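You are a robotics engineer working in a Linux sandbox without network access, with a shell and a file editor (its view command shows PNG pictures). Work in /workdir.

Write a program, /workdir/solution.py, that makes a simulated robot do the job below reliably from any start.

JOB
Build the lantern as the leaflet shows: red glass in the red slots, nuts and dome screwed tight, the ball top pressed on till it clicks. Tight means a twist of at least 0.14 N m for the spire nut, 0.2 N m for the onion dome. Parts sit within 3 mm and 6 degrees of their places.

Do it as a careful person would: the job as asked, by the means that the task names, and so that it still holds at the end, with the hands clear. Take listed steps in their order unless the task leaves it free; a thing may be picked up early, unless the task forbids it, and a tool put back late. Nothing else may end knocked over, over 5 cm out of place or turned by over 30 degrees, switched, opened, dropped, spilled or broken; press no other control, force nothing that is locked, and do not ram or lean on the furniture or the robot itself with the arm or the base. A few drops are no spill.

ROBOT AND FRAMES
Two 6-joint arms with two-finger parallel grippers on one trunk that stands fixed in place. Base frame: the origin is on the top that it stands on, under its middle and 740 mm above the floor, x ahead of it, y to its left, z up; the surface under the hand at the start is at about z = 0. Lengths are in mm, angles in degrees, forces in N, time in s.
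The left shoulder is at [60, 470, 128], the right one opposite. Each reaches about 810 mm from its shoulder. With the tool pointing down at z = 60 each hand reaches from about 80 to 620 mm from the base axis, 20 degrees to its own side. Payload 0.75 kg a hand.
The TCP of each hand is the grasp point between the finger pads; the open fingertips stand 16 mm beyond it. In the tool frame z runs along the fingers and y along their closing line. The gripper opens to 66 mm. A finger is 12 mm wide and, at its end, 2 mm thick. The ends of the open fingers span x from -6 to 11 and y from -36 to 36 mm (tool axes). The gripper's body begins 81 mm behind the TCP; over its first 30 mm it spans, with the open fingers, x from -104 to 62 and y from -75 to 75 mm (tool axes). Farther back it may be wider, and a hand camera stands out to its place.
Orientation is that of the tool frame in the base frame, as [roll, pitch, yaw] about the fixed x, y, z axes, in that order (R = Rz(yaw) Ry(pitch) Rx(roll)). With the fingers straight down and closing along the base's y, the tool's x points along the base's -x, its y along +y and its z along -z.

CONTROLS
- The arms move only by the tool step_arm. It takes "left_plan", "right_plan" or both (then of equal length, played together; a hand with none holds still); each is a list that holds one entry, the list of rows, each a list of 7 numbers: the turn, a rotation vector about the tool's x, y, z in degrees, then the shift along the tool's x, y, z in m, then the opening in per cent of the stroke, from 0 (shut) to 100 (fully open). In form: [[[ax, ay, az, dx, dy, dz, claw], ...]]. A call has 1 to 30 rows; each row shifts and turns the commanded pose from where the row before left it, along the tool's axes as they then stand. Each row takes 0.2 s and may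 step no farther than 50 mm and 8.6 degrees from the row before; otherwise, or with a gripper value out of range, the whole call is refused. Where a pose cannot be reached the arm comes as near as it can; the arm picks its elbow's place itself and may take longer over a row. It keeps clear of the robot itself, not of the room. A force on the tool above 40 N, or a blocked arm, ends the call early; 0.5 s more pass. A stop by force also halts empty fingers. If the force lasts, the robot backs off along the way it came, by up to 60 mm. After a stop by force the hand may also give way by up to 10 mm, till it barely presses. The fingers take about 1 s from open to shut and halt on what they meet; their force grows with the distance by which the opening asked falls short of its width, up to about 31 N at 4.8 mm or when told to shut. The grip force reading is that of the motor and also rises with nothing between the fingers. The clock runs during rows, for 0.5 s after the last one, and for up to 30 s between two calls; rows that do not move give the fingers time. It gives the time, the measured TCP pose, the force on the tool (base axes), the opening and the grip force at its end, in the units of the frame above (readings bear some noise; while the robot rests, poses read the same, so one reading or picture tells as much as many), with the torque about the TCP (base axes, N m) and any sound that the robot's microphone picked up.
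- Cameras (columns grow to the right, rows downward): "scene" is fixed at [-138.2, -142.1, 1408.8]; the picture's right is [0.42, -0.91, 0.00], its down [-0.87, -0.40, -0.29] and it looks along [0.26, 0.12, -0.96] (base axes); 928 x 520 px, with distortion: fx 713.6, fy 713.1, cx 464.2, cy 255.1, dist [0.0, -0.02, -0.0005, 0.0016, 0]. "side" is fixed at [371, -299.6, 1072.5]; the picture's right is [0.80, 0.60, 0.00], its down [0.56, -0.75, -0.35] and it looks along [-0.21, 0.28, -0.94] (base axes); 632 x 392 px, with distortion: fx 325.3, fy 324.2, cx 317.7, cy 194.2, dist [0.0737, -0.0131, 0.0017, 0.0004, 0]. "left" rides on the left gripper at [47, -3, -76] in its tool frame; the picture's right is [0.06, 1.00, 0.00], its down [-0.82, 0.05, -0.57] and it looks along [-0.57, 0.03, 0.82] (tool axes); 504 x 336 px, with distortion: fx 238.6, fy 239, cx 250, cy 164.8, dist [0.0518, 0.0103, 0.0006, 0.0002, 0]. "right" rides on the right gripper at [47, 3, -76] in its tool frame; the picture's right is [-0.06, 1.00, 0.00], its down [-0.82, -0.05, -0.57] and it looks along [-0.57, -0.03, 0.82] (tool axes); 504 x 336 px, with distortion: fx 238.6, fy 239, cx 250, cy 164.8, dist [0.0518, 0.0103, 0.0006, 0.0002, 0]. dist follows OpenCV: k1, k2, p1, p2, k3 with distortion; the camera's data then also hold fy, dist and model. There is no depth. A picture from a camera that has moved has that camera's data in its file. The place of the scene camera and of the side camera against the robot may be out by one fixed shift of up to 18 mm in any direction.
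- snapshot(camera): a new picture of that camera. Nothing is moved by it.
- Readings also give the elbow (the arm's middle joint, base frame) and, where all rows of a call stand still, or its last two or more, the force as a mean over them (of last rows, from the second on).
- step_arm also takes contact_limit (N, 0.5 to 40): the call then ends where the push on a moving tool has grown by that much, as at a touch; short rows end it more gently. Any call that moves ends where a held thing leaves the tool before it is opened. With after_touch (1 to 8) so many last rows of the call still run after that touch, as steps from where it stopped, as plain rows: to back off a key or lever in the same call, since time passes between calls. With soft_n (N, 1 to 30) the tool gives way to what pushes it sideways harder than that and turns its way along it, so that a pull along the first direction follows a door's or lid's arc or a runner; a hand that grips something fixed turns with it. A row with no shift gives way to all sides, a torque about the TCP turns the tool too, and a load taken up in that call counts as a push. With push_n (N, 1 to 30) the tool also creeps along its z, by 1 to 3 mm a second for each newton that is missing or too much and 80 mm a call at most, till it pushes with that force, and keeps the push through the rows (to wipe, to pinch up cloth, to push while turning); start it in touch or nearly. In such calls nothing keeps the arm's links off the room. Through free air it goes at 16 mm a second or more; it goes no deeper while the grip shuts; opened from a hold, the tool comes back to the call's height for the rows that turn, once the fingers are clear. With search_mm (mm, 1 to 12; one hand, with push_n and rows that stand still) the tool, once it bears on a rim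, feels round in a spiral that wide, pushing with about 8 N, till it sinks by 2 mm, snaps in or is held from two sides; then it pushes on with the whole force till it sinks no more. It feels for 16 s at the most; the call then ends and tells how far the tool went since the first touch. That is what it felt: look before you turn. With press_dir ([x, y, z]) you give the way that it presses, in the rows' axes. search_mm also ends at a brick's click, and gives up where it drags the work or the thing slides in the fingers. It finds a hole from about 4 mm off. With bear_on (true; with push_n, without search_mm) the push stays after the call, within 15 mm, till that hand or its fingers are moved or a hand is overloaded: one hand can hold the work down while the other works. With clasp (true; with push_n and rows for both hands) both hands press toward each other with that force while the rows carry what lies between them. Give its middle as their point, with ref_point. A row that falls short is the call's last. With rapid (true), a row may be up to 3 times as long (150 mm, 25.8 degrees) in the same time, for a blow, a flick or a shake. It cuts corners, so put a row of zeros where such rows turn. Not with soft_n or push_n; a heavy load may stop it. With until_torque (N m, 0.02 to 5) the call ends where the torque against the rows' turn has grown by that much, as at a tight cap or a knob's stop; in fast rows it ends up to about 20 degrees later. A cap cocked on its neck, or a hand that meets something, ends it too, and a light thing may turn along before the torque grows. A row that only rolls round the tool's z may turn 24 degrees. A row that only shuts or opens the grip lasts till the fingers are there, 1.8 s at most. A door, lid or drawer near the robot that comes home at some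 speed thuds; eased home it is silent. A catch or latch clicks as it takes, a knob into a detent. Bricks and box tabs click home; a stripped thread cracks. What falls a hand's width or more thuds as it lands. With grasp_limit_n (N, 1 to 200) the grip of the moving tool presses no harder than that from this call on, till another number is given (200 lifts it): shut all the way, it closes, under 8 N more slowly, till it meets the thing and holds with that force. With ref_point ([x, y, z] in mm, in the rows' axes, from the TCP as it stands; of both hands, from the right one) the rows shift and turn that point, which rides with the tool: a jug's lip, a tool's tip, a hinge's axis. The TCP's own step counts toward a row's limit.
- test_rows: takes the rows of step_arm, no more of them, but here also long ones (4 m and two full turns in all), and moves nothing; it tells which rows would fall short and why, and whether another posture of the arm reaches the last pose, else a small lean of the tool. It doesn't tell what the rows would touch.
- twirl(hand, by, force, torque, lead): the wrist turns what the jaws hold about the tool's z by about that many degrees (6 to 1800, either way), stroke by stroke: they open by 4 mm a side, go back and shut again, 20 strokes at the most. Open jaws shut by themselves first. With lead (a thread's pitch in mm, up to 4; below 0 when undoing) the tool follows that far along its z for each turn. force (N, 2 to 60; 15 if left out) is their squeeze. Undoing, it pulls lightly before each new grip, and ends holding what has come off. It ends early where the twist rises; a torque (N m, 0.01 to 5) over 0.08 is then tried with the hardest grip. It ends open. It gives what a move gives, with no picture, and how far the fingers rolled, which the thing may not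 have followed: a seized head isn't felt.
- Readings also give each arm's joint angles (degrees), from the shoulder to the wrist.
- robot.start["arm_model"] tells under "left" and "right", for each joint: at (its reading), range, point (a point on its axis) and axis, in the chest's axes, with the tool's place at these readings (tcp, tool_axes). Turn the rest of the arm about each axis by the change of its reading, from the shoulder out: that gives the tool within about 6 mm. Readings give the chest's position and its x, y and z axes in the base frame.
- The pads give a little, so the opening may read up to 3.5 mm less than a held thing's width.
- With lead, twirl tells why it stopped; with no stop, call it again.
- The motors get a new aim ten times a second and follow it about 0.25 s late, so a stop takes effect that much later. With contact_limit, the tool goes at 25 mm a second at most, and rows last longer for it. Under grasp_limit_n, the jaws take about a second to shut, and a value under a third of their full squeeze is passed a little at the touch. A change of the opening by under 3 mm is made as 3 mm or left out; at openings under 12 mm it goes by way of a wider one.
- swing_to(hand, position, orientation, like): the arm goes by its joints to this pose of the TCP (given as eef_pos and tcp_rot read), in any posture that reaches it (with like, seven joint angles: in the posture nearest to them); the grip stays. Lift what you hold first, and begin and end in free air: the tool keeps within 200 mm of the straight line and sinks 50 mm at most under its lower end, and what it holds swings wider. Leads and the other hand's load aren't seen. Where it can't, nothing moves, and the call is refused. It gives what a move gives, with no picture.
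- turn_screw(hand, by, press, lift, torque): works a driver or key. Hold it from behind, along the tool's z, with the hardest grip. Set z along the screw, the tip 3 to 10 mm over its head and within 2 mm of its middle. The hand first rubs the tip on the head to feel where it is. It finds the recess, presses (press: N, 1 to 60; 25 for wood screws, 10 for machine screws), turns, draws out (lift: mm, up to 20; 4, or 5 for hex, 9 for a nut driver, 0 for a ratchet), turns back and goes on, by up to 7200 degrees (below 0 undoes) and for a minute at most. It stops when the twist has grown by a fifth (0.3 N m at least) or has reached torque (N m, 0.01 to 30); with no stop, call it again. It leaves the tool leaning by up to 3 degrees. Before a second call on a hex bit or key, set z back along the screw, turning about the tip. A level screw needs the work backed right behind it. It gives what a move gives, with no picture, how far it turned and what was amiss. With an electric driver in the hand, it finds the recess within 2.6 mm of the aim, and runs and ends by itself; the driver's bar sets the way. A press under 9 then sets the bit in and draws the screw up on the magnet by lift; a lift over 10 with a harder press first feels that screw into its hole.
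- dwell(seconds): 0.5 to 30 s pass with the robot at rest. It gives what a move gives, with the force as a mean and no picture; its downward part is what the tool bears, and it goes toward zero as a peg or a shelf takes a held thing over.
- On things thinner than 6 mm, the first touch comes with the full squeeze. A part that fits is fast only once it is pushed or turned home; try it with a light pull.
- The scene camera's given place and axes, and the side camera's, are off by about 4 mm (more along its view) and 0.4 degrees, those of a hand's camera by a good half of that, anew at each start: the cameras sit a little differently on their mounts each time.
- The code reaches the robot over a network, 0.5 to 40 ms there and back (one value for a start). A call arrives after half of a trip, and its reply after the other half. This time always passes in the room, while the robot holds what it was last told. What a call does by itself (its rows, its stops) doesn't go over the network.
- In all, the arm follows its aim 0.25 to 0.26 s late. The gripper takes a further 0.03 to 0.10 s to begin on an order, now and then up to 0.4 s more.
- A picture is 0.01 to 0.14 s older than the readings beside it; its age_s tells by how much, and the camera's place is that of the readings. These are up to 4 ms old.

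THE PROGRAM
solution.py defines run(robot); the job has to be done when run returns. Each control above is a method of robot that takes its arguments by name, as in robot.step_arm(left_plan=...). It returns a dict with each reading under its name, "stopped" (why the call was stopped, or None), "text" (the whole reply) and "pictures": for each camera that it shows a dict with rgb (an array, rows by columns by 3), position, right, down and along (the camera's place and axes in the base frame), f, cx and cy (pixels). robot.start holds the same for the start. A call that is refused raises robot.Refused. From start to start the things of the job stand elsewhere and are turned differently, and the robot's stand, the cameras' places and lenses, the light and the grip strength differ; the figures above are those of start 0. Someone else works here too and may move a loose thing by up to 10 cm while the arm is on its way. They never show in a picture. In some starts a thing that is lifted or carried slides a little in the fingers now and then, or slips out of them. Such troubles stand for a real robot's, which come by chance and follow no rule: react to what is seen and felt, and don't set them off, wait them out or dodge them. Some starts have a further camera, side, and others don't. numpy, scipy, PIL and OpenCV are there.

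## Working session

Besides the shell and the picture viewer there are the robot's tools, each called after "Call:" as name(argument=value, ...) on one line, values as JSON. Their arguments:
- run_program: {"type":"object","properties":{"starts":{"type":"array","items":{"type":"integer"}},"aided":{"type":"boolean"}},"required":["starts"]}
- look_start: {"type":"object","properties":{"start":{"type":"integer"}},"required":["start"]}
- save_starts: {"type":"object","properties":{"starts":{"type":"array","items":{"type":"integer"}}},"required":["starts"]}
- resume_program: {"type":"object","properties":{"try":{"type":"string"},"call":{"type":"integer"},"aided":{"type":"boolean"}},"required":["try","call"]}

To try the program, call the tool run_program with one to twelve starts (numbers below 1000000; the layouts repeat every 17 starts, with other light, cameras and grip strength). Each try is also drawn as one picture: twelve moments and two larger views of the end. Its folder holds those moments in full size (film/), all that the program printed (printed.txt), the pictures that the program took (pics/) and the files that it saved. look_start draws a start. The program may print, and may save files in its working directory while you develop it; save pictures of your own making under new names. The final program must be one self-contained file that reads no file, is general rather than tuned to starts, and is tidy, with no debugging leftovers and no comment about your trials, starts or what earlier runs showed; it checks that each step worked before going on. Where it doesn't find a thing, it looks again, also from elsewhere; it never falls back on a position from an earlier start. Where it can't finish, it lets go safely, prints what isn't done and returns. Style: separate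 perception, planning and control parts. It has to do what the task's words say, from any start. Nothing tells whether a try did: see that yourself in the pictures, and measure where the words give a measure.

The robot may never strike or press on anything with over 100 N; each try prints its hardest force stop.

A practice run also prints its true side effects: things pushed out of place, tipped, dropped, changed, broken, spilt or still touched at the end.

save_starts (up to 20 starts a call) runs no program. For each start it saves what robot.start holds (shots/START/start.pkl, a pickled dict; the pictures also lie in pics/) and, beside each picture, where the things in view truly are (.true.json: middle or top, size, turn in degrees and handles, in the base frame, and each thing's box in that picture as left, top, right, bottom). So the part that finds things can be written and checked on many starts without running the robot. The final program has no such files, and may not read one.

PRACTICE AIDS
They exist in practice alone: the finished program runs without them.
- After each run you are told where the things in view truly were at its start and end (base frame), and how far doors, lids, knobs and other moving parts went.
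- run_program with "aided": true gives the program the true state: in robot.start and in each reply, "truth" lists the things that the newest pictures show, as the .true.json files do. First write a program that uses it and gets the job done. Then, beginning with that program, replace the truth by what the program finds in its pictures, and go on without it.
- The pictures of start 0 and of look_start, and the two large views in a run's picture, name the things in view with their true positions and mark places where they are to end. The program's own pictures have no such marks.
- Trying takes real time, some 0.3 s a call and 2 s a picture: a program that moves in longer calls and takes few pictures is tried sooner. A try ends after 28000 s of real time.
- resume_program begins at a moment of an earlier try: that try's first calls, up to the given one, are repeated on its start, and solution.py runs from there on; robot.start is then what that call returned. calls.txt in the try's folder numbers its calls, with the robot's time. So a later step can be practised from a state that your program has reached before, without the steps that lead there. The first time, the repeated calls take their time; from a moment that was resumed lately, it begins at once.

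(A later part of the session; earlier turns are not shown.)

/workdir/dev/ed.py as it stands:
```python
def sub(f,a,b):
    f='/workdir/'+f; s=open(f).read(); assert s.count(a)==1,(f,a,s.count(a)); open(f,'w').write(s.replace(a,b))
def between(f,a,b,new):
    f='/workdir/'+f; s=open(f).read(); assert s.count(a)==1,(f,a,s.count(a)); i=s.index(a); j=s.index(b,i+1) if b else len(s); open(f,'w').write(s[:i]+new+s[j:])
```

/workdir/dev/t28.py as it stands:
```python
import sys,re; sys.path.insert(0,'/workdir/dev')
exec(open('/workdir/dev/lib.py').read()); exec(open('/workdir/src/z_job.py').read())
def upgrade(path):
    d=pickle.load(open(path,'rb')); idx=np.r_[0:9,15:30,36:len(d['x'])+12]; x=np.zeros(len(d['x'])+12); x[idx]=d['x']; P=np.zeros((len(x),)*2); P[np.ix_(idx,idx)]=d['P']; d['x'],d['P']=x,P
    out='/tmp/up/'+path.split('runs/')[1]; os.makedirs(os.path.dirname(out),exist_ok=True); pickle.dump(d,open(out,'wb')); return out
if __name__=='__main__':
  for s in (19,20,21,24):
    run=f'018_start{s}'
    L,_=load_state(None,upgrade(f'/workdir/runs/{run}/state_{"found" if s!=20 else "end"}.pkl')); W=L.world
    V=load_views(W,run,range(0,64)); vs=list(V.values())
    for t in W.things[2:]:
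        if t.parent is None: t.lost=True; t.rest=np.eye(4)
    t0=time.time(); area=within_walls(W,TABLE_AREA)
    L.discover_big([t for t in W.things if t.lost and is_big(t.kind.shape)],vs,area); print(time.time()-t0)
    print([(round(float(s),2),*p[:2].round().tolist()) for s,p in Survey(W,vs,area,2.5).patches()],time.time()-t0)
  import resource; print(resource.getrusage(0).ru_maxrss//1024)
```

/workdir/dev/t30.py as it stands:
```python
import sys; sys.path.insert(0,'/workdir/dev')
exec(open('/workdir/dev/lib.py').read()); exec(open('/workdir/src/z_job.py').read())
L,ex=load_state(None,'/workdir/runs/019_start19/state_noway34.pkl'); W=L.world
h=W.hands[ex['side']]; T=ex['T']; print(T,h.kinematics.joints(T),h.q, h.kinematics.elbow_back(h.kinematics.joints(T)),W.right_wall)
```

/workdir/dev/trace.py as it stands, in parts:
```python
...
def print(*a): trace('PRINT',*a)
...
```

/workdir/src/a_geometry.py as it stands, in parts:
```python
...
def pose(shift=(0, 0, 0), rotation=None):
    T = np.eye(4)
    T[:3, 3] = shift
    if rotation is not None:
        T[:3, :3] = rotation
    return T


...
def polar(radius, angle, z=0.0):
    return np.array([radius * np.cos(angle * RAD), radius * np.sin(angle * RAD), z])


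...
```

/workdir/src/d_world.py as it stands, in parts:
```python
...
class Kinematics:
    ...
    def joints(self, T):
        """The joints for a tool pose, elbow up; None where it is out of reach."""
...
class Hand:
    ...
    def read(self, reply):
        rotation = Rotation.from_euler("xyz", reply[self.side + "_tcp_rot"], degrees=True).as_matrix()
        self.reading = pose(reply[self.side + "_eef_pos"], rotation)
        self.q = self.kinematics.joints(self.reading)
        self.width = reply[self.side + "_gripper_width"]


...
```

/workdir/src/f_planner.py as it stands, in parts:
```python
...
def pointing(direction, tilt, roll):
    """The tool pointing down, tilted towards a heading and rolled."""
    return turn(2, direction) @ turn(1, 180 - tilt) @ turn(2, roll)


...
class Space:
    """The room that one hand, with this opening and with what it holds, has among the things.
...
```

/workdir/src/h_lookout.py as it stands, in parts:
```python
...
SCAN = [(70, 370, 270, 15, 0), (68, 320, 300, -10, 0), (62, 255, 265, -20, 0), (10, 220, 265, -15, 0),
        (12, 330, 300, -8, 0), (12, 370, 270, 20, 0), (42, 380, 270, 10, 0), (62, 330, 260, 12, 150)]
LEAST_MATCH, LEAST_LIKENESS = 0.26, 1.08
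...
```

```bash
cd /workdir; grep -v " fit " runs/019_start20/trace.txt | grep -v -E "settle|CHECKPOINT|FOUND|identify|base cand" | cut -c1-230 | sed -n 1,400p | awk 'NR>12' | cut -c1-200 | head -230
```

```text
[126 246s] panels [ 0.31  0.34  0.38 -0.   -0.02 -0.02]
[126 246s] left [-1.03  0.39 -0.57  3.06  0.    1.08 -0.07  0.28  0.72  0.    0.    0.    0.    0.    0.  ] [-1.73  1.54 -1.67 -0.14  0.05  0.07]
[126 246s] right [ 0.37  0.62 -0.67 -1.5   0.71  0.64 -0.37 -0.01  0.69  0.   -0.05 -0.03 -0.02  0.01  0.02] [ 3.72 -0.48  1.1  -0.    0.18  0.08]
[126 246s] walls 734 -624 reds [0, 2, 4] [12, 11, 10]
[126 246s] move socket right 3.26 tilt -10.00 direct True [290.47 -56.95  16.64]
[134 261s] gripped socket 30.00 33.00
[135 262s] lifted 30.00 [ 138.79 -192.62   35.24]
[138 268s] held 0.84 30.00 [-0.27  0.28  0.47  0.19 -0.01 -0.  ] spread 0.44
[144 273s] sink 0 reached 2.78 [-0.19  0.71  2.78  0.07  0.04  0.09] [0.9, 0.5, 4.6]
[145 274s] sink -4.00 reached 1.78 [-0.19  0.61  5.78  0.07  0.04  0.09] [2.5, 5.8, 14.2]
[146 276s] rocked 1.50 1.45
[147 277s] sink -4.00 reached 1.45 [-0.36  0.43  5.45  0.26 -0.02  0.1 ] [0.7, -1.3, 10.6]
[150 279s] placed socket 0.83 [ 0.17  0.15  1.58  0.21 -0.04 -0.  ]
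[150 279s] DONE 1 socket [290.58 -56.88  31.94] TRUE candle socket [289.0, -56.0, 30.0] yaw -74.0 tilt 0 z [16.0, 44.0]
[150 279s] move candle left 2.12 tilt 10.00 direct True [290.41 -56.97  27.61]
[160 296s] gripped candle 20.40 32.60
[161 297s] lifted 20.40 [403.93  49.51  30.73]
[164 301s] held 0.74 20.40 [ 0.23 -0.82 -0.08 -0.32 -0.33 -0.01] spread 0.50
[168 305s] sink 11 reached 10.51 [ 0.38 -0.8  -0.49 -0.29  0.    0.03] [1.8, -6.0, 5.4]
[169 306s] sink -4.00 reached -0.39 [ 0.57 -0.19  3.61 -0.21  0.05  0.24] [2.9, -6.4, 10.0]
[172 309s] placed candle 0.89 [-0.03  0.82  0.24 -0.44 -0.38 -0.  ]
[172 309s] DONE 2 candle [290.75 -55.91  51.91] TRUE short candle [290.0, -56.0, 57.0] yaw -9.0 tilt 0 z [28.0, 85.0]
[172 309s] move column right 2.48 tilt 20.00 direct True [ 286.25 -118.98   16.7 ]
[181 325s] gripped column 14.80 32.40
[182 326s] lifted 14.80 [286.81 100.95  56.88]
[185 331s] held 0.64 14.80 [-0.14  0.68  0.37  0.33  0.15  0.06] spread 0.55
[189 334s] sink 69.40 reached 69.69 [ 0.36  0.49  0.29 -0.04 -0.09 -0.34] [0.8, 0.5, 5.0]
[193 340s] sink -2.00 reached -0.55 [ 0.28  1.15  1.45  0.18 -0.12  0.09] [0.3, 1.6, 8.5]
[196 342s] placed column 0.69 [-0.64  0.7  -1.34  0.44  0.81  0.  ]
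[196 342s] DONE 3 column [ 285.81 -118.91   63.35] TRUE lantern column [285.0, -119.0, 64.0] yaw -109.0 tilt 0 z [16.0, 112.0]
[196 342s] move column right 2.83 tilt 36.00 direct True [342.08 -91.74  16.75]
[204 352s] gripped column 14.80 33.20
[205 353s] lifted 14.80 [284.92 149.47  52.82]
[207 359s] watcher [-50.5  141.36  94.14] [-0.56 -0.83 -0.  ]
[210 360s] held 0.61 14.80 [ 1.05 -1.33  0.84 -0.99 -0.42 -0.51] spread 0.42
[218 367s] sink 103.60 reached 104.84 [-0.25  0.82  1.24  0.15 -0.08  0.09] [-0.1, 1.5, 4.9]
[224 375s] sink -2.00 reached 0.06 [ 0.19  0.32  2.06  0.32 -0.24  0.13] [1.7, 2.8, 7.5]
[228 381s] placed column 0.72 [ 0.47 -0.43 -1.01 -0.09  0.01  0.  ]
[228 381s] DONE 4 column [342.53 -91.4   63.74] TRUE lantern column [341.0, -91.0, 64.0] yaw -108.0 tilt 0 z [16.0, 112.0]
[228 381s] move column left 2.64 tilt 28.00 direct True [234.55 -84.38  16.59]
[237 394s] gripped column 15.20 32.10
[238 395s] lifted 15.20 [291.47 201.33  55.28]
[240 402s] watcher [111.88 -90.51  95.37] [-0.2   0.98  0.  ]
[243 403s] held 0.47 15.20 [-1.11 -1.36  0.4  -1.08  0.5   0.19] spread 0.50
[248 408s] sink 103.60 reached 100.10 [ 0.    0.51 -3.5   0.37  0.22  0.36] [9.3, -27.1, 7.0]
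[254 416s] sink -2.00 reached 1.43 [-0.8  -1.02  3.43 -0.31  0.02 -0.12] [1.4, -5.2, 6.7]
[258 421s] placed column 0.57 [-0.11  0.15 -0.85 -0.04 -0.06 -0.  ]
[258 421s] DONE 5 column [234.56 -84.48  63.74] TRUE lantern column [233.0, -84.0, 64.0] yaw -124.0 tilt 0 z [16.0, 112.0]
[258 421s] move column left 1.53 tilt 20.00 direct True [346.59 -29.55  16.72]
[266 431s] gripped column 15.20 33.00
[267 432s] lifted 15.20 [294.01 253.46  54.71]
[270 436s] held 0.61 15.20 [-2.96 -2.09  0.42 -1.65  1.78 -0.02] spread 0.63
[274 440s] sink 69.40 reached 65.81 [-0.81  0.13 -3.59  0.46  0.34 -0.04] [16.3, -25.7, 6.6]
[278 445s] sink -2.00 reached -1.06 [-0.01 -0.97  0.94 -0.31 -0.18 -0.09] [8.3, -13.2, 8.0]
[281 447s] placed column 0.63 [ 0.9   1.25 -0.22  0.54 -0.37  0.  ]
[281 447s] DONE 6 column [345.95 -28.54  64.5 ] TRUE lantern column [345.0, -29.0, 64.0] yaw -110.0 tilt 0 z [16.0, 112.0]
[281 447s] move column left 1.04 tilt 10.00 direct True [239.02 -22.15  16.56]
[289 457s] gripped column 14.80 33.10
[290 458s] lifted 14.80 [299.11 300.4   55.32]
[293 463s] held 0.55 14.80 [ 1.16  1.97  0.29  1.18 -1.    0.03] spread 0.63
[297 467s] sink 69.40 reached 73.48 [ 0.51 -0.96  4.08 -0.42  0.   -0.16] [7.2, -22.0, 6.9]
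[298 468s] sink 65.40 reached 67.68 [ 0.03 -0.36  2.28 -0.24  0.1  -0.21] [6.6, -22.1, 5.1]
[302 473s] sink -2.00 reached 0.30 [ 0.44 -0.75  2.3  -0.43 -0.04  0.13] [1.2, -4.2, 5.8]
[305 475s] placed column 0.52 [ 0.67 -0.14  0.02  0.16 -0.18 -0.  ]
[305 475s] DONE 7 column [239.31 -21.62  64.65] TRUE lantern column [238.0, -22.0, 64.0] yaw -124.0 tilt 0 z [16.0, 112.0]
[305 475s] move column left 1.02 tilt 10.00 direct True [294.81   5.34  16.69]
[313 485s] gripped column 14.80 32.90
[314 486s] lifted 14.80 [304.2  351.46  55.29]
[317 490s] held 0.52 14.80 [ 0.18  0.36  0.26 -0.05 -0.19  0.02] spread 0.65
[323 496s] sink 103.60 reached 105.34 [ 0.76  0.32  1.74 -0.28 -0.06  0.35] [12.6, -24.0, 9.0]
[329 503s] sink -2.00 reached -0.45 [ 0.6  -2.01  1.55 -0.34 -0.19 -0.1 ] [3.5, -5.3, 6.7]
[332 506s] placed column 0.61 [-0.49  1.22 -0.72  0.86 -0.11 -0.  ]
[332 506s] DONE 8 column [293.79   5.41  63.98] TRUE lantern column [292.0, 5.0, 64.0] yaw -139.0 tilt 0 z [16.0, 112.0]
[332 506s] move panel left 2.85 tilt 28.00 direct True [ 260.31 -101.48   16.77]
[340 515s] gripped panel 1.50 33.80
[341 516s] lifted 1.50 [421.18 121.73  44.25]
[345 522s] held 0.83 1.50 [-0.07  0.58  0.66  0.08  0.31 -0.05] spread 1.41
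[347 527s] watcher [ 33.29 -92.36 142.56] [-0.83  0.56  0.  ]
[350 528s] held 0.89 1.50 [-1.58  1.6   1.24  0.61  1.26 -0.46] spread 0.59
[354 532s] sink 4.00 reached 6.19 [ 0.21 -0.92  2.19 -0.29 -0.13  0.36] [-0.2, -3.1, 5.2]
[355 533s] sink 0.00 reached 1.77 [ 0.01 -0.47  1.77 -0.16 -0.08  0.27] [0.3, -5.0, 6.0]
[356 534s] sink -2.00 reached 0.77 [ 0.24 -1.08  2.77 -0.28 -0.12  0.21] [0.8, -8.7, 10.5]
[360 539s] placed panel 0.66 [-0.05  2.98 -1.74  0.7   0.07  0.53]
[360 539s] DONE 9 panel [ 259.57 -103.53   61.99] TRUE red glass panel [259.0, -101.0, 63.0] yaw -33.0 tilt 0 z [16.0, 110.0]
[360 539s] move panel left 3.16 tilt 28.00 direct True [344.81 -60.45  16.8 ]
[369 550s] gripped panel 1.50 33.70
[370 551s] lifted 1.50 [414.88 173.02  44.06]
[374 558s] held 0.82 1.50 [-0.21  0.44  0.36  0.01  0.06 -0.04] spread 1.46
[376 565s] watcher [  77.71 -140.85   72.34] [0.07 1.   0.  ]
[379 566s] held 0.62 1.50 [ 0.24 -0.05  0.38 -0.26 -0.13  0.08] spread 0.75
[386 573s] sink 4.00 reached 5.49 [-0.49  0.44  1.49  0.03  0.1   0.09] [-5.3, 8.8, -1.4]
[387 574s] sink -2.00 reached 2.73 [ 0.03 -0.84  4.73 -0.19 -0.16  0.2 ] [3.5, -3.4, 5.8]
[391 582s] placed panel 0.83 [ 0.03  1.05 -0.33 -0.82 -0.01  0.17]
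[391 582s] DONE 10 panel [342.97 -60.26  63.42] TRUE red glass panel [342.0, -61.0, 63.0] yaw -94.0 tilt 0 z [16.0, 110.0]
[391 582s] move panel left 0.91 tilt 0.00 direct True [267.11  -8.54  16.61]
[399 591s] gripped panel 1.50 33.30
[400 592s] lifted 1.50 [410.88 222.18  44.74]
[404 598s] held 0.68 1.50 [-0.13  0.31 -0.17  0.03  0.2   0.31] spread 0.96
[407 600s] held 0.58 1.50 [ 0.24  0.51 -0.15  0.08  0.01  0.18] spread 1.20
[413 605s] sink 4.00 reached 3.86 [-0.54 -0.35 -0.14 -0.06 -0.08 -0.03] [-1.0, 2.2, 2.9]
[414 606s] sink -2.00 reached -0.34 [-0.29 -0.92  1.66 -0.16 -0.13  0.04] [4.4, -9.4, 11.5]
[417 609s] placed panel 0.83 [ 0.95  2.98  0.47 -0.3   0.57 -0.68]
[417 609s] DONE 11 panel [267.1  -12.4   64.06] TRUE red glass panel [265.0, -11.0, 63.0] yaw 26.0 tilt 2 z [16.0, 110.0]
[417 609s] move panel left 0.95 tilt 10.00 direct False [237.08 -53.79  16.61]
[425 619s] gripped panel 1.50 33.10
[426 620s] lifted 1.50 [404.07 272.29  45.  ]
[430 626s] held 0.65 1.50 [ 0.04  0.31  0.12  0.01 -0.    0.12] spread 0.93
[433 629s] held 0.71 1.50 [0.02 0.43 0.53 0.03 0.12 0.07] spread 1.19
[440 635s] sink 4.00 reached 4.21 [-0.1   0.76  0.21  0.06  0.11  0.01] [4.0, -9.4, 4.4]
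[441 636s] sink -2.00 reached 0.39 [ 0.14 -0.41  2.39 -0.04  0.12 -0.02] [6.3, -13.1, 14.3]
[444 638s] placed panel 0.74 [ 0.14 -0.86  0.23  1.55  0.15 -0.07]
[444 638s] move panel right 1.47 tilt 0.00 direct True [ 314.7  -105.67   16.75]
[453 654s] gripped panel 1.50 33.20
[454 656s] lifted 1.50 [213.74 -52.4   58.62]
[458 662s] held 0.87 1.50 [ 0.91  0.1   0.28 -0.   -0.38 -0.22] spread 0.92
[461 664s] held 0.89 1.50 [ 1.22  0.14  0.23  0.01 -0.52 -0.26] spread 1.11
[469 671s] sink 4.00 reached 5.59 [-0.82  0.45  1.59  0.08  0.23 -0.16] [0.6, 1.6, 4.2]
[470 672s] sink -2.00 reached 0.07 [-0.73  0.49  2.07  0.08  0.23 -0.13] [0.9, 1.1, 6.8]
[473 675s] placed panel 0.87 [-0.75  0.47 -0.78  0.16 -0.47 -0.14]
[473 675s] DONE 12 panel [ 313.2  -105.58   62.94] TRUE pierced brass panel [311.0, -105.0, 63.0] yaw -154.0 tilt 0 z [16.0, 110.0]
[473 675s] move panel left 1.43 tilt 10.00 direct True [236.94 -53.34  16.58]
[482 687s] gripped panel 1.50 33.20
[483 688s] lifted 1.50 [398.75 322.46  44.95]
[487 695s] held 0.61 1.50 [ 0.33  0.31 -0.12 -0.   -0.11 -0.04] spread 0.94
[490 697s] held 0.72 1.50 [ 0.2   0.39 -0.05 -0.   -0.   -0.03] spread 1.20
[498 704s] sink 4.00 reached 4.19 [-0.54  0.35  0.19 -0.02  0.09  0.02] [0.6, -4.1, 0.8]
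[499 705s] sink -2.00 reached 0.88 [-0.09  0.09  2.88 -0.12  0.09 -0.02] [-3.4, 7.0, 0.4]
[502 707s] placed panel 0.80 [ 0.23 -1.39 -1.22 -0.69 -0.24  0.07]
[502 707s] DONE 13 panel [237.61 -53.41  62.37] TRUE pierced brass panel [236.0, -53.0, 63.0] yaw -94.0 tilt 0 z [16.0, 110.0]
[502 707s] move panel left 1.00 tilt 0.00 direct True [320.65 -12.27  16.62]
[510 718s] gripped panel 1.50 33.30
[511 719s] lifted 1.50 [393.23 371.76  44.83]
[515 725s] held 0.85 1.50 [-0.81  0.13  0.04 -0.09  0.38  0.05] spread 0.97
[518 727s] held 0.55 1.50 [-0.29  0.35  0.52 -0.05  0.15  0.05] spread 1.35
[525 733s] sink 4.00 reached 2.64 [-0.48  0.59 -1.36  0.11  0.04  0.  ] [15.9, -28.3, 3.0]
[526 734s] sink -2.00 reached -0.46 [-0.5   0.19  1.54 -0.08 -0.07 -0.05] [16.4, -27.1, 4.5]
[529 736s] placed panel 0.85 [ 0.4  -1.96 -0.35 -1.19  0.33  0.06]
[529 736s] DONE 14 panel [320.62 -10.82  63.26] TRUE pierced brass panel [318.0, -11.0, 63.0] yaw -34.0 tilt 0 z [16.0, 110.0]
[529 736s] move nut left 1.42 tilt -90.00 direct False [173.46  41.95   9.5 ]
[537 747s] gripped nut 17.80 33.10
[538 748s] lifted 17.80 [492.23 118.66  39.22]
[541 754s] held 0.49 17.80 [ 1.43  0.16 -0.79 -0.05 -1.98  0.  ] spread 0.69
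[549 760s] sink -2 reached 0.78 [-0.14 -1.37  2.78 -0.28  0.06  0.  ] [0.7, -2.1, 5.9]
[552 762s] placed nut 0.30 [ 0.26  0.24 -1.   -0.01  0.01 -0.  ]
[552 762s] move nut left 5.31 tilt -58.00 direct False [185.   130.     2.94]
[560 772s] gripped nut 17.80 32.90
[561 773s] lifted 17.80 [172.93  40.52  32.29]
[564 781s] held 0.59 17.80 [-0.66  0.19  0.57 -0.   -0.9  -0.  ] spread 0.81
[569 785s] sink -2 reached -0.25 [ 0.3   0.77  1.75  0.05 -0.23  0.19] [-0.3, 2.1, 9.2]
[572 787s] placed nut 0.65 [-1.    0.75  0.21 -0.04 -0.11 -0.  ]
[572 787s] move nut right 3.78 tilt -52.00 direct False [125.   -50.     1.98]
[581 807s] gripped nut 17.80 33.20
[582 808s] lifted 17.80 [443.7  -18.07  40.19]
[586 818s] held 0.50 17.80 [-0.86 -0.1   0.19 -0.07 -0.29 -0.03] spread 0.78
[591 822s] sink -2 reached -1.32 [-0.64  0.29  0.68  0.42 -0.23  0.23] [0.3, 1.0, 5.0]
[594 825s] placed nut 0.54 [-0.64 -0.6   0.05  0.07 -0.05 -0.  ]
[594 825s] move nut right 2.15 tilt -46.00 direct False [ 395.   -260.      0.99]
[603 844s] gripped nut 17.80 32.90
[604 845s] lifted 17.80 [ 313.19 -189.45   42.95]
[607 851s] held 0.48 17.80 [-0.74 -0.06 -0.43 -0.26  0.06 -0.12] spread 0.68
[612 855s] sink -2 reached 0.11 [-0.52 -0.65  2.11  0.12 -0.29  0.07] [4.2, 2.9, 8.6]
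[615 858s] placed nut 0.59 [ 0.87  0.15  0.12  0.16 -0.05 -0.  ]
[615 858s] move roof right 0.93 tilt 0.00 direct True [290.47 -56.57 112.71]
[623 867s] gripped roof 55.90 33.10
[624 868s] lifted 55.90 [ 273.65 -343.36   32.11]
[627 873s] held 0.75 55.90 [ 0.21  0.03 -0.11 -0.44 -0.22 -0.05] spread 0.63
[631 877s] sink 7.60 reached 6.27 [ 0.1  -0.   -1.33 -0.1   0.44  0.12] [0.7, 2.2, 1.2]
[632 878s] sink -4.00 reached -1.24 [ 0.36 -0.15  2.76 -0.07  0.31  0.26] [3.9, 9.0, 13.2]
[635 880s] placed roof 0.73 [ 0.3  -0.66 -0.87 -0.44 -0.48  0.08]
[635 880s] DONE 15 roof [290.82 -56.65 126.53] TRUE lantern roof [290.0, -56.0, 126.0] yaw 26.0 tilt 0 z [112.0, 140.0]
[635 880s] move nut left 3.44 tilt 0.00 direct True [294.6    5.3  116.64]
[644 894s] gripped nut 17.80 32.80
[645 895s] lifted 17.80 [185.27 131.39  23.74]
[648 899s] held 0.67 17.80 [-0.2  -0.15  0.6  -1.26 -0.69  0.  ] spread 0.57
[652 903s] sink 3.60 reached 6.37 [-0.71 -0.4   2.77 -0.24 -0.01 -0.14] [10.3, -21.1, 12.4]
[653 904s] sink 1.20 reached 6.38 [-0.66 -0.39  5.18 -0.51 -0.15 -0.07] [9.7, -20.9, 13.7]
[657 908s] run [0.07 0.01 0.03 0.01] 17.80
[663 916s] regrip 5.62 [-0.79 -0.01 19.58]
[665 920s] run [0.03 0.01] 17.80
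[673 929s] regrip 5.25 [-0.27 -0.19 19.  ]
[675 934s] run [0.02 0.03] 17.80
[680 940s] regrip 4.54 [-0.3  -0.43 21.06]
[682 944s] run [-0.03  0.01] 17.80
[687 951s] regrip 3.33 [ 0.04 -0.19 16.67]
[689 956s] run [0.07 0.03] 17.40
[694 962s] regrip 2.68 [ 0.5  -0.34 18.19]
[696 967s] run [0.05 0.07] 17.80
[701 974s] regrip 1.98 [ 0.28 -0.5  20.59]
[703 978s] run [0.01 0.04] 17.80
[708 985s] regrip 0.77 [ 0.79 -0.12 20.38]
[710 986s] run [0.07 0.29] 17.80
[715 991s] regrip -0.96 [ 3.13 -0.35 21.38]
[718 994s] tighten [0.25 0.31] 17.80
[720 996s] DONE 16 nut [294.74   4.7  129.16] 
[720 996s] move nut right 2.95 tilt 0.00 direct True [341.51 -91.77 116.77]
[729 1013s] gripped nut 17.80 33.30
[730 1015s] lifted 17.80 [125.76 -51.    23.87]
[733 1019s] held 0.61 17.80 [ 0.55 -0.17  0.34 -0.66 -0.99 -0.  ] spread 0.58
[737 1023s] sink 3.60 reached 6.61 [-0.19  0.33  3.01  0.37  0.11 -0.05] [6.6, 8.7, 14.5]
[738 1024s] sink 1.20 reached 6.61 [-0.11  0.41  5.41  0.56 -0.13 -0.04] [5.1, 8.1, 17.7]
[742 1027s] run [0.06 0.04 0.07 0.08] 17.80
[748 1035s] regrip 4.74 [ 0.25  0.27 19.4 ]
[750 1039s] run [0.05 0.01] 17.80
[756 1047s] regrip 3.87 [ 0.49  0.14 19.6 ]
[758 1051s] run [0.02 0.02] 17.80
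[765 1059s] regrip 2.99 [ 1.05  0.07 17.7 ]
[767 1064s] run [0.07 0.04] 17.80
[773 1071s] regrip 2.11 [ 0.08  0.21 19.89]
[775 1076s] run [0.02 0.07] 17.80
[781 1084s] regrip 1.20 [ 0.51  0.26 18.77]
[789 1091s] run [ 0.02 -0.01  0.03  0.02  0.02  0.06  0.06  0.05] 17.80
[796 1100s] regrip 0.22 [ 0.48 -0.05 16.37]
[804 1107s] run [0.06 0.   0.03 0.01 0.06 0.04 0.01 0.02] 17.80
[810 1115s] regrip -0.76 [-0.52  0.26 20.1 ]
[812 1117s] run [0.05 0.24] 17.80
[820 1124s] regrip -1.44 [ 2.69 -0.33 16.85]
[823 1126s] tighten [0.28 0.3 ] 17.80
[825 1129s] DONE 17 nut [341.71 -92.16 128.86] 
[825 1129s] move nut right 1.98 tilt 0.00 direct True [234.02 -83.32 116.71]
[837 1141s] gripped nut 17.80 32.50
[838 1142s] lifted 17.40 [ 394.59 -260.61   24.26]
[841 1147s] held 0.57 17.40 [-0.26  0.01  0.74  0.73  1.11  0.  ] spread 0.55
[845 1151s] sink 3.60 reached 6.31 [-0.19 -0.21  2.71 -0.02  0.34  0.02] [0.2, 5.6, 14.9]
[846 1152s] sink 1.20 reached 6.22 [-0.13 -0.22  5.02  0.23  0.14 -0.07] [2.0, 5.3, 18.7]
[850 1155s] run [ 0.09  0.05  0.08 -0.01] 17.80
[856 1163s] regrip 5.08 [ 0.86  0.43 18.78]
[858 1167s] run [0.01 0.04] 17.80
[867 1177s] regrip 4.67 [-0.04  0.39 16.11]
[869 1181s] run [0.03 0.07] 17.40
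[875 1189s] regrip 3.71 [ 0.57  0.36 19.68]
```

```bash
cd /workdir; grep -v " fit " runs/019_start20/trace.txt | grep -v -E "settle|CHECKPOINT" | awk '/DONE 18/{f=1} f' | cut -c1-200; echo; grep -v " fit " runs/019_start21/trace.txt | grep -v -E "settle|CHECKPOINT" | awk '/DONE 18/{f=1} f' | cut -c1-200; grep -E "tighten|rocked|watcher" runs/019_start21/trace.txt | cut -c1-150
```

```text
[926 1253s] DONE 18 nut [234.5  -84.73 130.11] 
[926 1253s] move dome right 0.64 tilt 0.00 direct True [290.66 -56.7  135.01]
[938 1266s] gripped dome 57.40 32.70
[939 1267s] lifted 57.40 [ 497.3  -275.85   33.38]
[942 1271s] held 0.61 57.40 [ 0.03  0.21  0.06 -0.17 -0.32 -0.  ] spread 0.42
[946 1275s] sink 0.40 reached 3.04 [-0.23  0.34  2.64  0.13  0.21 -0.05] [3.2, 6.5, 16.7]
[947 1276s] sink -1.70 reached 2.93 [-0.12  0.41  4.63  0.35  0.18 -0.14] [2.3, 6.2, 19.2]
[956 1282s] run [0.08 0.04 0.04 0.05 0.07 0.06 0.06 0.06 0.06] 57.40
[962 1291s] regrip 2.73 [-0.17  0.52 20.74]
[980 1304s] run [0.04 0.04 0.05 0.03 0.07 0.05 0.1  0.05 0.07 0.08 0.07 0.08 0.05 0.08 0.07 0.07 0.08 0.09] 57.70
[985 1312s] regrip 1.66 [ 0.61  0.41 19.2 ]
[998 1322s] run [0.09 0.08 0.05 0.05 0.04 0.08 0.09 0.05 0.04 0.09 0.08 0.04 0.31] 57.40
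[1004 1328s] regrip 0.33 [ 2.66 -0.51 20.87]
[1007 1330s] tighten [0.39 0.44] 57.70
[1009 1332s] DONE 19 dome [290.81 -57.05 163.04] 
[1009 1332s] move ball right 0.51 tilt 0.00 direct True [290.88 -57.13 183.03]
[1017 1342s] gripped ball 17.40 33.30
[1018 1344s] lifted 17.40 [452.74 -92.13  32.16]
[1021 1348s] held 0.75 17.40 [ 0.27  0.34  1.07 -0.77  1.29 -0.  ] spread 0.54
[1025 1352s] sink 1.80 reached 4.68 [ 0.1   0.43  2.88  0.49 -0.14 -0.19] [10.5, 17.8, 7.5]
[1026 1352s] sink -2.70 reached 0.98 [ 0.06  0.42  3.68  0.66 -0.25 -0.16] [10.1, 17.9, 8.4]
[1028 1356s] push 13  17.00
[1029 1358s] REPLY step_arm heard: snap
[1030 1359s] push 16 snap 16.60
[1032 1362s] DONE 20 ball [290.77 -57.27 195.46] 
[1033 1365s] PRINT The lantern is built.
[1033 1365s] real 1569.40 cpu 119.94 MB 241

[917 1212s] DONE 18 nut [235.6  -64.18 130.06] 
[917 1212s] move dome right 1.53 tilt 10.00 direct False [ 365. -275.    0.]
[927 1228s] gripped dome 57.40 33.10
[928 1229s] lifted 57.40 [ 647.29 -384.48   30.69]
[931 1235s] held 0.70 57.40 [ 0.12  0.42  0.18  0.16 -0.32 -0.01] spread 0.67
[936 1239s] sink -2 reached 1.65 [ 2.05  0.91  3.65  0.26 -0.41  0.06] [-0.9, 1.3, 12.3]
[939 1242s] placed dome 0.84 [ 1.22  0.52  0.36  0.06 -0.18 -0.01]
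[939 1242s] move dome right 0.42 tilt 0.00 direct True [290.29 -33.95 134.79]
[947 1250s] gripped dome 57.70 32.90
[948 1251s] lifted 57.70 [ 366.58 -273.82   25.26]
[951 1255s] held 0.71 57.70 [ 0.02  0.15 -0.19 -0.05 -0.43 -0.  ] spread 0.42
[955 1259s] sink 0.40 reached 2.43 [-0.39  0.31  2.03  0.16  0.22  0.05] [4.8, 10.8, 17.6]
[956 1260s] sink -1.70 reached 1.92 [-0.33  0.4   3.62  0.41  0.06  0.05] [5.6, 12.3, 18.1]
[965 1266s] run [0.11 0.08 0.08 0.08 0.05 0.09 0.09 0.07 0.04] 57.40
[970 1273s] regrip 2.40 [-0.32  0.06 20.22]
[989 1288s] run [0.1  0.08 0.06 0.06 0.07 0.08 0.04 0.07 0.07 0.06 0.07 0.06 0.07 0.08 0.06 0.09 0.06 0.07 0.02] 57.40
[998 1298s] regrip 1.44 [ 1.06  0.37 18.19]
[1011 1308s] run [0.06 0.05 0.02 0.07 0.05 0.07 0.09 0.08 0.04 0.02 0.05 0.07 0.26] 57.40
[1017 1313s] regrip 0.90 [ 2.24 -0.71 19.16]
[1020 1315s] tighten [0.35 0.44] 57.40
[1022 1318s] DONE 19 dome [290.56 -33.09 163.4 ] 
[1022 1318s] move ball right 1.65 tilt 20.00 direct True [290.68 -32.95 183.4 ]
[1030 1329s] gripped ball 18.00 33.40
[1031 1330s] lifted 18.00 [ 289.32 -161.88   34.24]
[1034 1334s] held 0.81 18.00 [-0.16  0.16  0.53 -1.4   1.06  0.05] spread 0.55
[1040 1339s] sink 1.80 reached 0.96 [-0.24  0.3  -0.84  0.23  0.02  0.16] [-0.9, 3.6, 7.2]
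[1041 1340s] sink -2.70 reached 0.46 [-0.09  0.97  3.16  0.4  -0.08  0.16] [-1.3, 2.8, 12.7]
[1043 1343s] push 13  18.00
[1045 1347s] push 16  18.00
[1054 1357s] REPLY step_arm heard: snap
[1055 1358s] push 16 snap 13.30
[1058 1361s] DONE 20 ball [290.52 -33.32 194.94] 
[1059 1365s] PRINT The lantern is built.
[1059 1365s] real 1592.43 cpu 126.32 MB 233
[159 261s] watcher [-34.13 139.66  94.52] [-0.52 -0.86 -0.  ]
[193 301s] watcher [-48.8  140.32  85.98] [-0.51 -0.86 -0.  ]
[689 921s] tighten [0.21 0.31 0.26] 18.00
[714 953s] rocked 1.50 7.32
[716 956s] rocked 3.00 7.31
[755 1000s] tighten [0.05 0.05 0.06 0.06 0.03 0.05 0.01 0.06] 17.70
[803 1061s] tighten [0.23 0.23 0.27 0.25] 18.00
[915 1209s] tighten [0.32 0.27] 18.00
[1020 1315s] tighten [0.35 0.44] 57.40
```

View /workdir/runs/019_start21/film.png

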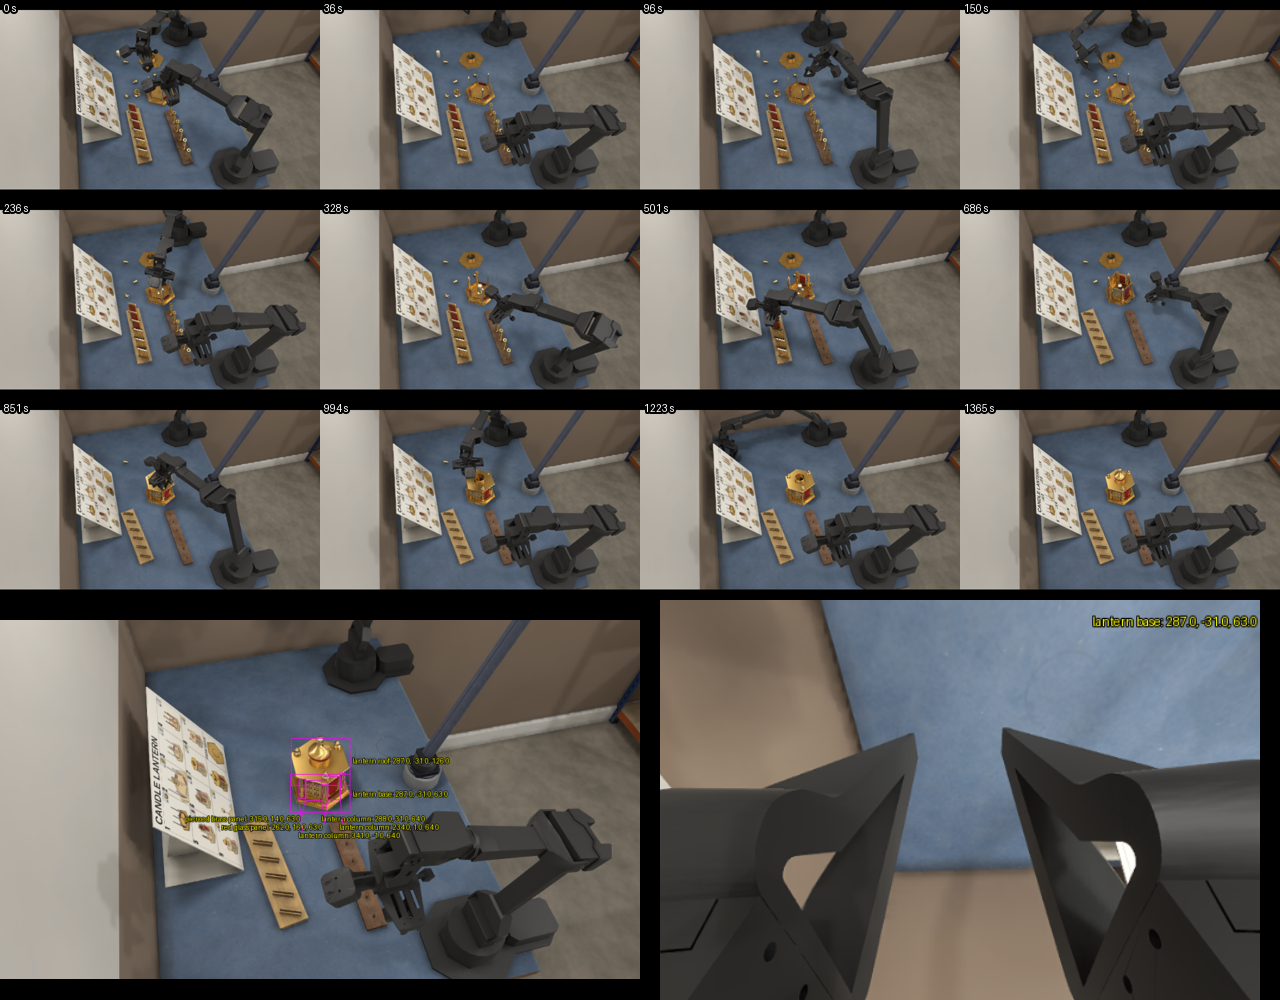

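```bash
cd /workdir; export OMP_NUM_THREADS=1 OPENBLAS_NUM_THREADS=1; python3 - <<'E'
exec(open('dev/ed.py').read())
sub('src/h_lookout.py','(62, 330, 260, 12, 150)','(60, 365, 255, 10, 150)')
E
cat >> dev/t30.py <<'E'
foot=h.kinematics.shoulder*(1,1,0); sp=Space(W,h,66)
for sw in (0,8,-8):
  for direction,radius,height,tilt,roll in SCAN:
    T=pose(foot + polar(radius, direction+sw, height)) @ pointing(direction+sw, tilt, roll+sw); print(sw,sp.joints(T))
E
python3 dev/t30.py | tail -24; python3 dev/t28.py 2>&1 | grep "^\[("; python3 dev/build.py src/z_job.py dev/state.py dev/trace.py
```

```text
0 [70.    3.71 80.61 -0.   80.68 -0.  ]
0 [ 68.    11.85  64.78   0.   113.37  -0.  ]
0 [ 62.     4.49  81.73   0.   113.78   0.  ]
0 [ 10.    -5.11  90.28  -0.   109.83  -0.  ]
0 [ 12.    12.53  63.74   0.   111.73   0.  ]
0 [12.    0.5  84.95 -0.   74.56  0.  ]
0 [42.    8.95 74.06  0.   87.    0.  ]
0 [ 60.     5.81  80.48   0.    83.71 150.  ]
8 [78.    3.71 80.61 -0.   80.68  8.  ]
8 [ 76.    11.85  64.78   0.   113.37   8.  ]
8 [ 70.     4.49  81.73  -0.   113.78   8.  ]
8 [ 18.    -5.11  90.28   0.   109.83   8.  ]
8 [ 20.    12.53  63.74  -0.   111.73   8.  ]
8 [20.    0.5  84.95  0.   74.56  8.  ]
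8 [50.    8.95 74.06  0.   87.    8.  ]
8 [ 68.     5.81  80.48  -0.    83.71 158.  ]
-8 [62.    3.71 80.61  0.   80.68 -8.  ]
-8 [ 60.    11.85  64.78  -0.   113.37  -8.  ]
-8 [ 54.     4.49  81.73   0.   113.78  -8.  ]
-8 [  2.    -5.11  90.28   0.   109.83  -8.  ]
-8 [  4.    12.53  63.74  -0.   111.73  -8.  ]
-8 [ 4.    0.5  84.95 -0.   74.56 -8.  ]
-8 [34.    8.95 74.06  0.   87.   -8.  ]
-8 [ 52.     5.81  80.48   0.    83.71 142.  ]
[(0.98, 430.0, -399.0), (0.34, 152.0, -381.0), (0.9, 162.0, -349.0), (0.96, 384.0, -176.0), (0.96, 146.0, -109.0), (0.94, 395.0, -92.0), (0.96, 437.0, -18.0), (0.96, 447.0, 145.0)] 8.91143250465393
[(0.94, 499.0, -276.0), (0.86, 135.0, -197.0), (0.97, 317.0, -199.0), (0.95, 455.0, -91.0), (0.95, 450.0, -27.0), (0.95, 405.0, 50.0), (0.95, 495.0, 129.0), (0.14, -19.0, 346.0), (0.59, 174.0, 518.0), (0.18, 169.0, 546.0)] 8.577725410461426
[(0.97, 655.0, -387.0), (0.94, 471.0, -373.0), (0.95, 436.0, -310.0), (0.95, 290.0, -164.0), (0.97, 411.0, -143.0), (0.96, 414.0, -58.0), (0.94, 474.0, -55.0), (0.28, 170.0, 516.0)] 8.683125019073486
[(0.97, 394.0, -278.0), (0.95, 527.0, -253.0), (0.98, 316.0, -202.0), (0.95, 394.0, -142.0), (0.95, 445.0, -121.0), (0.98, 421.0, -41.0), (0.95, 139.0, 43.0)] 8.0852210521698
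```

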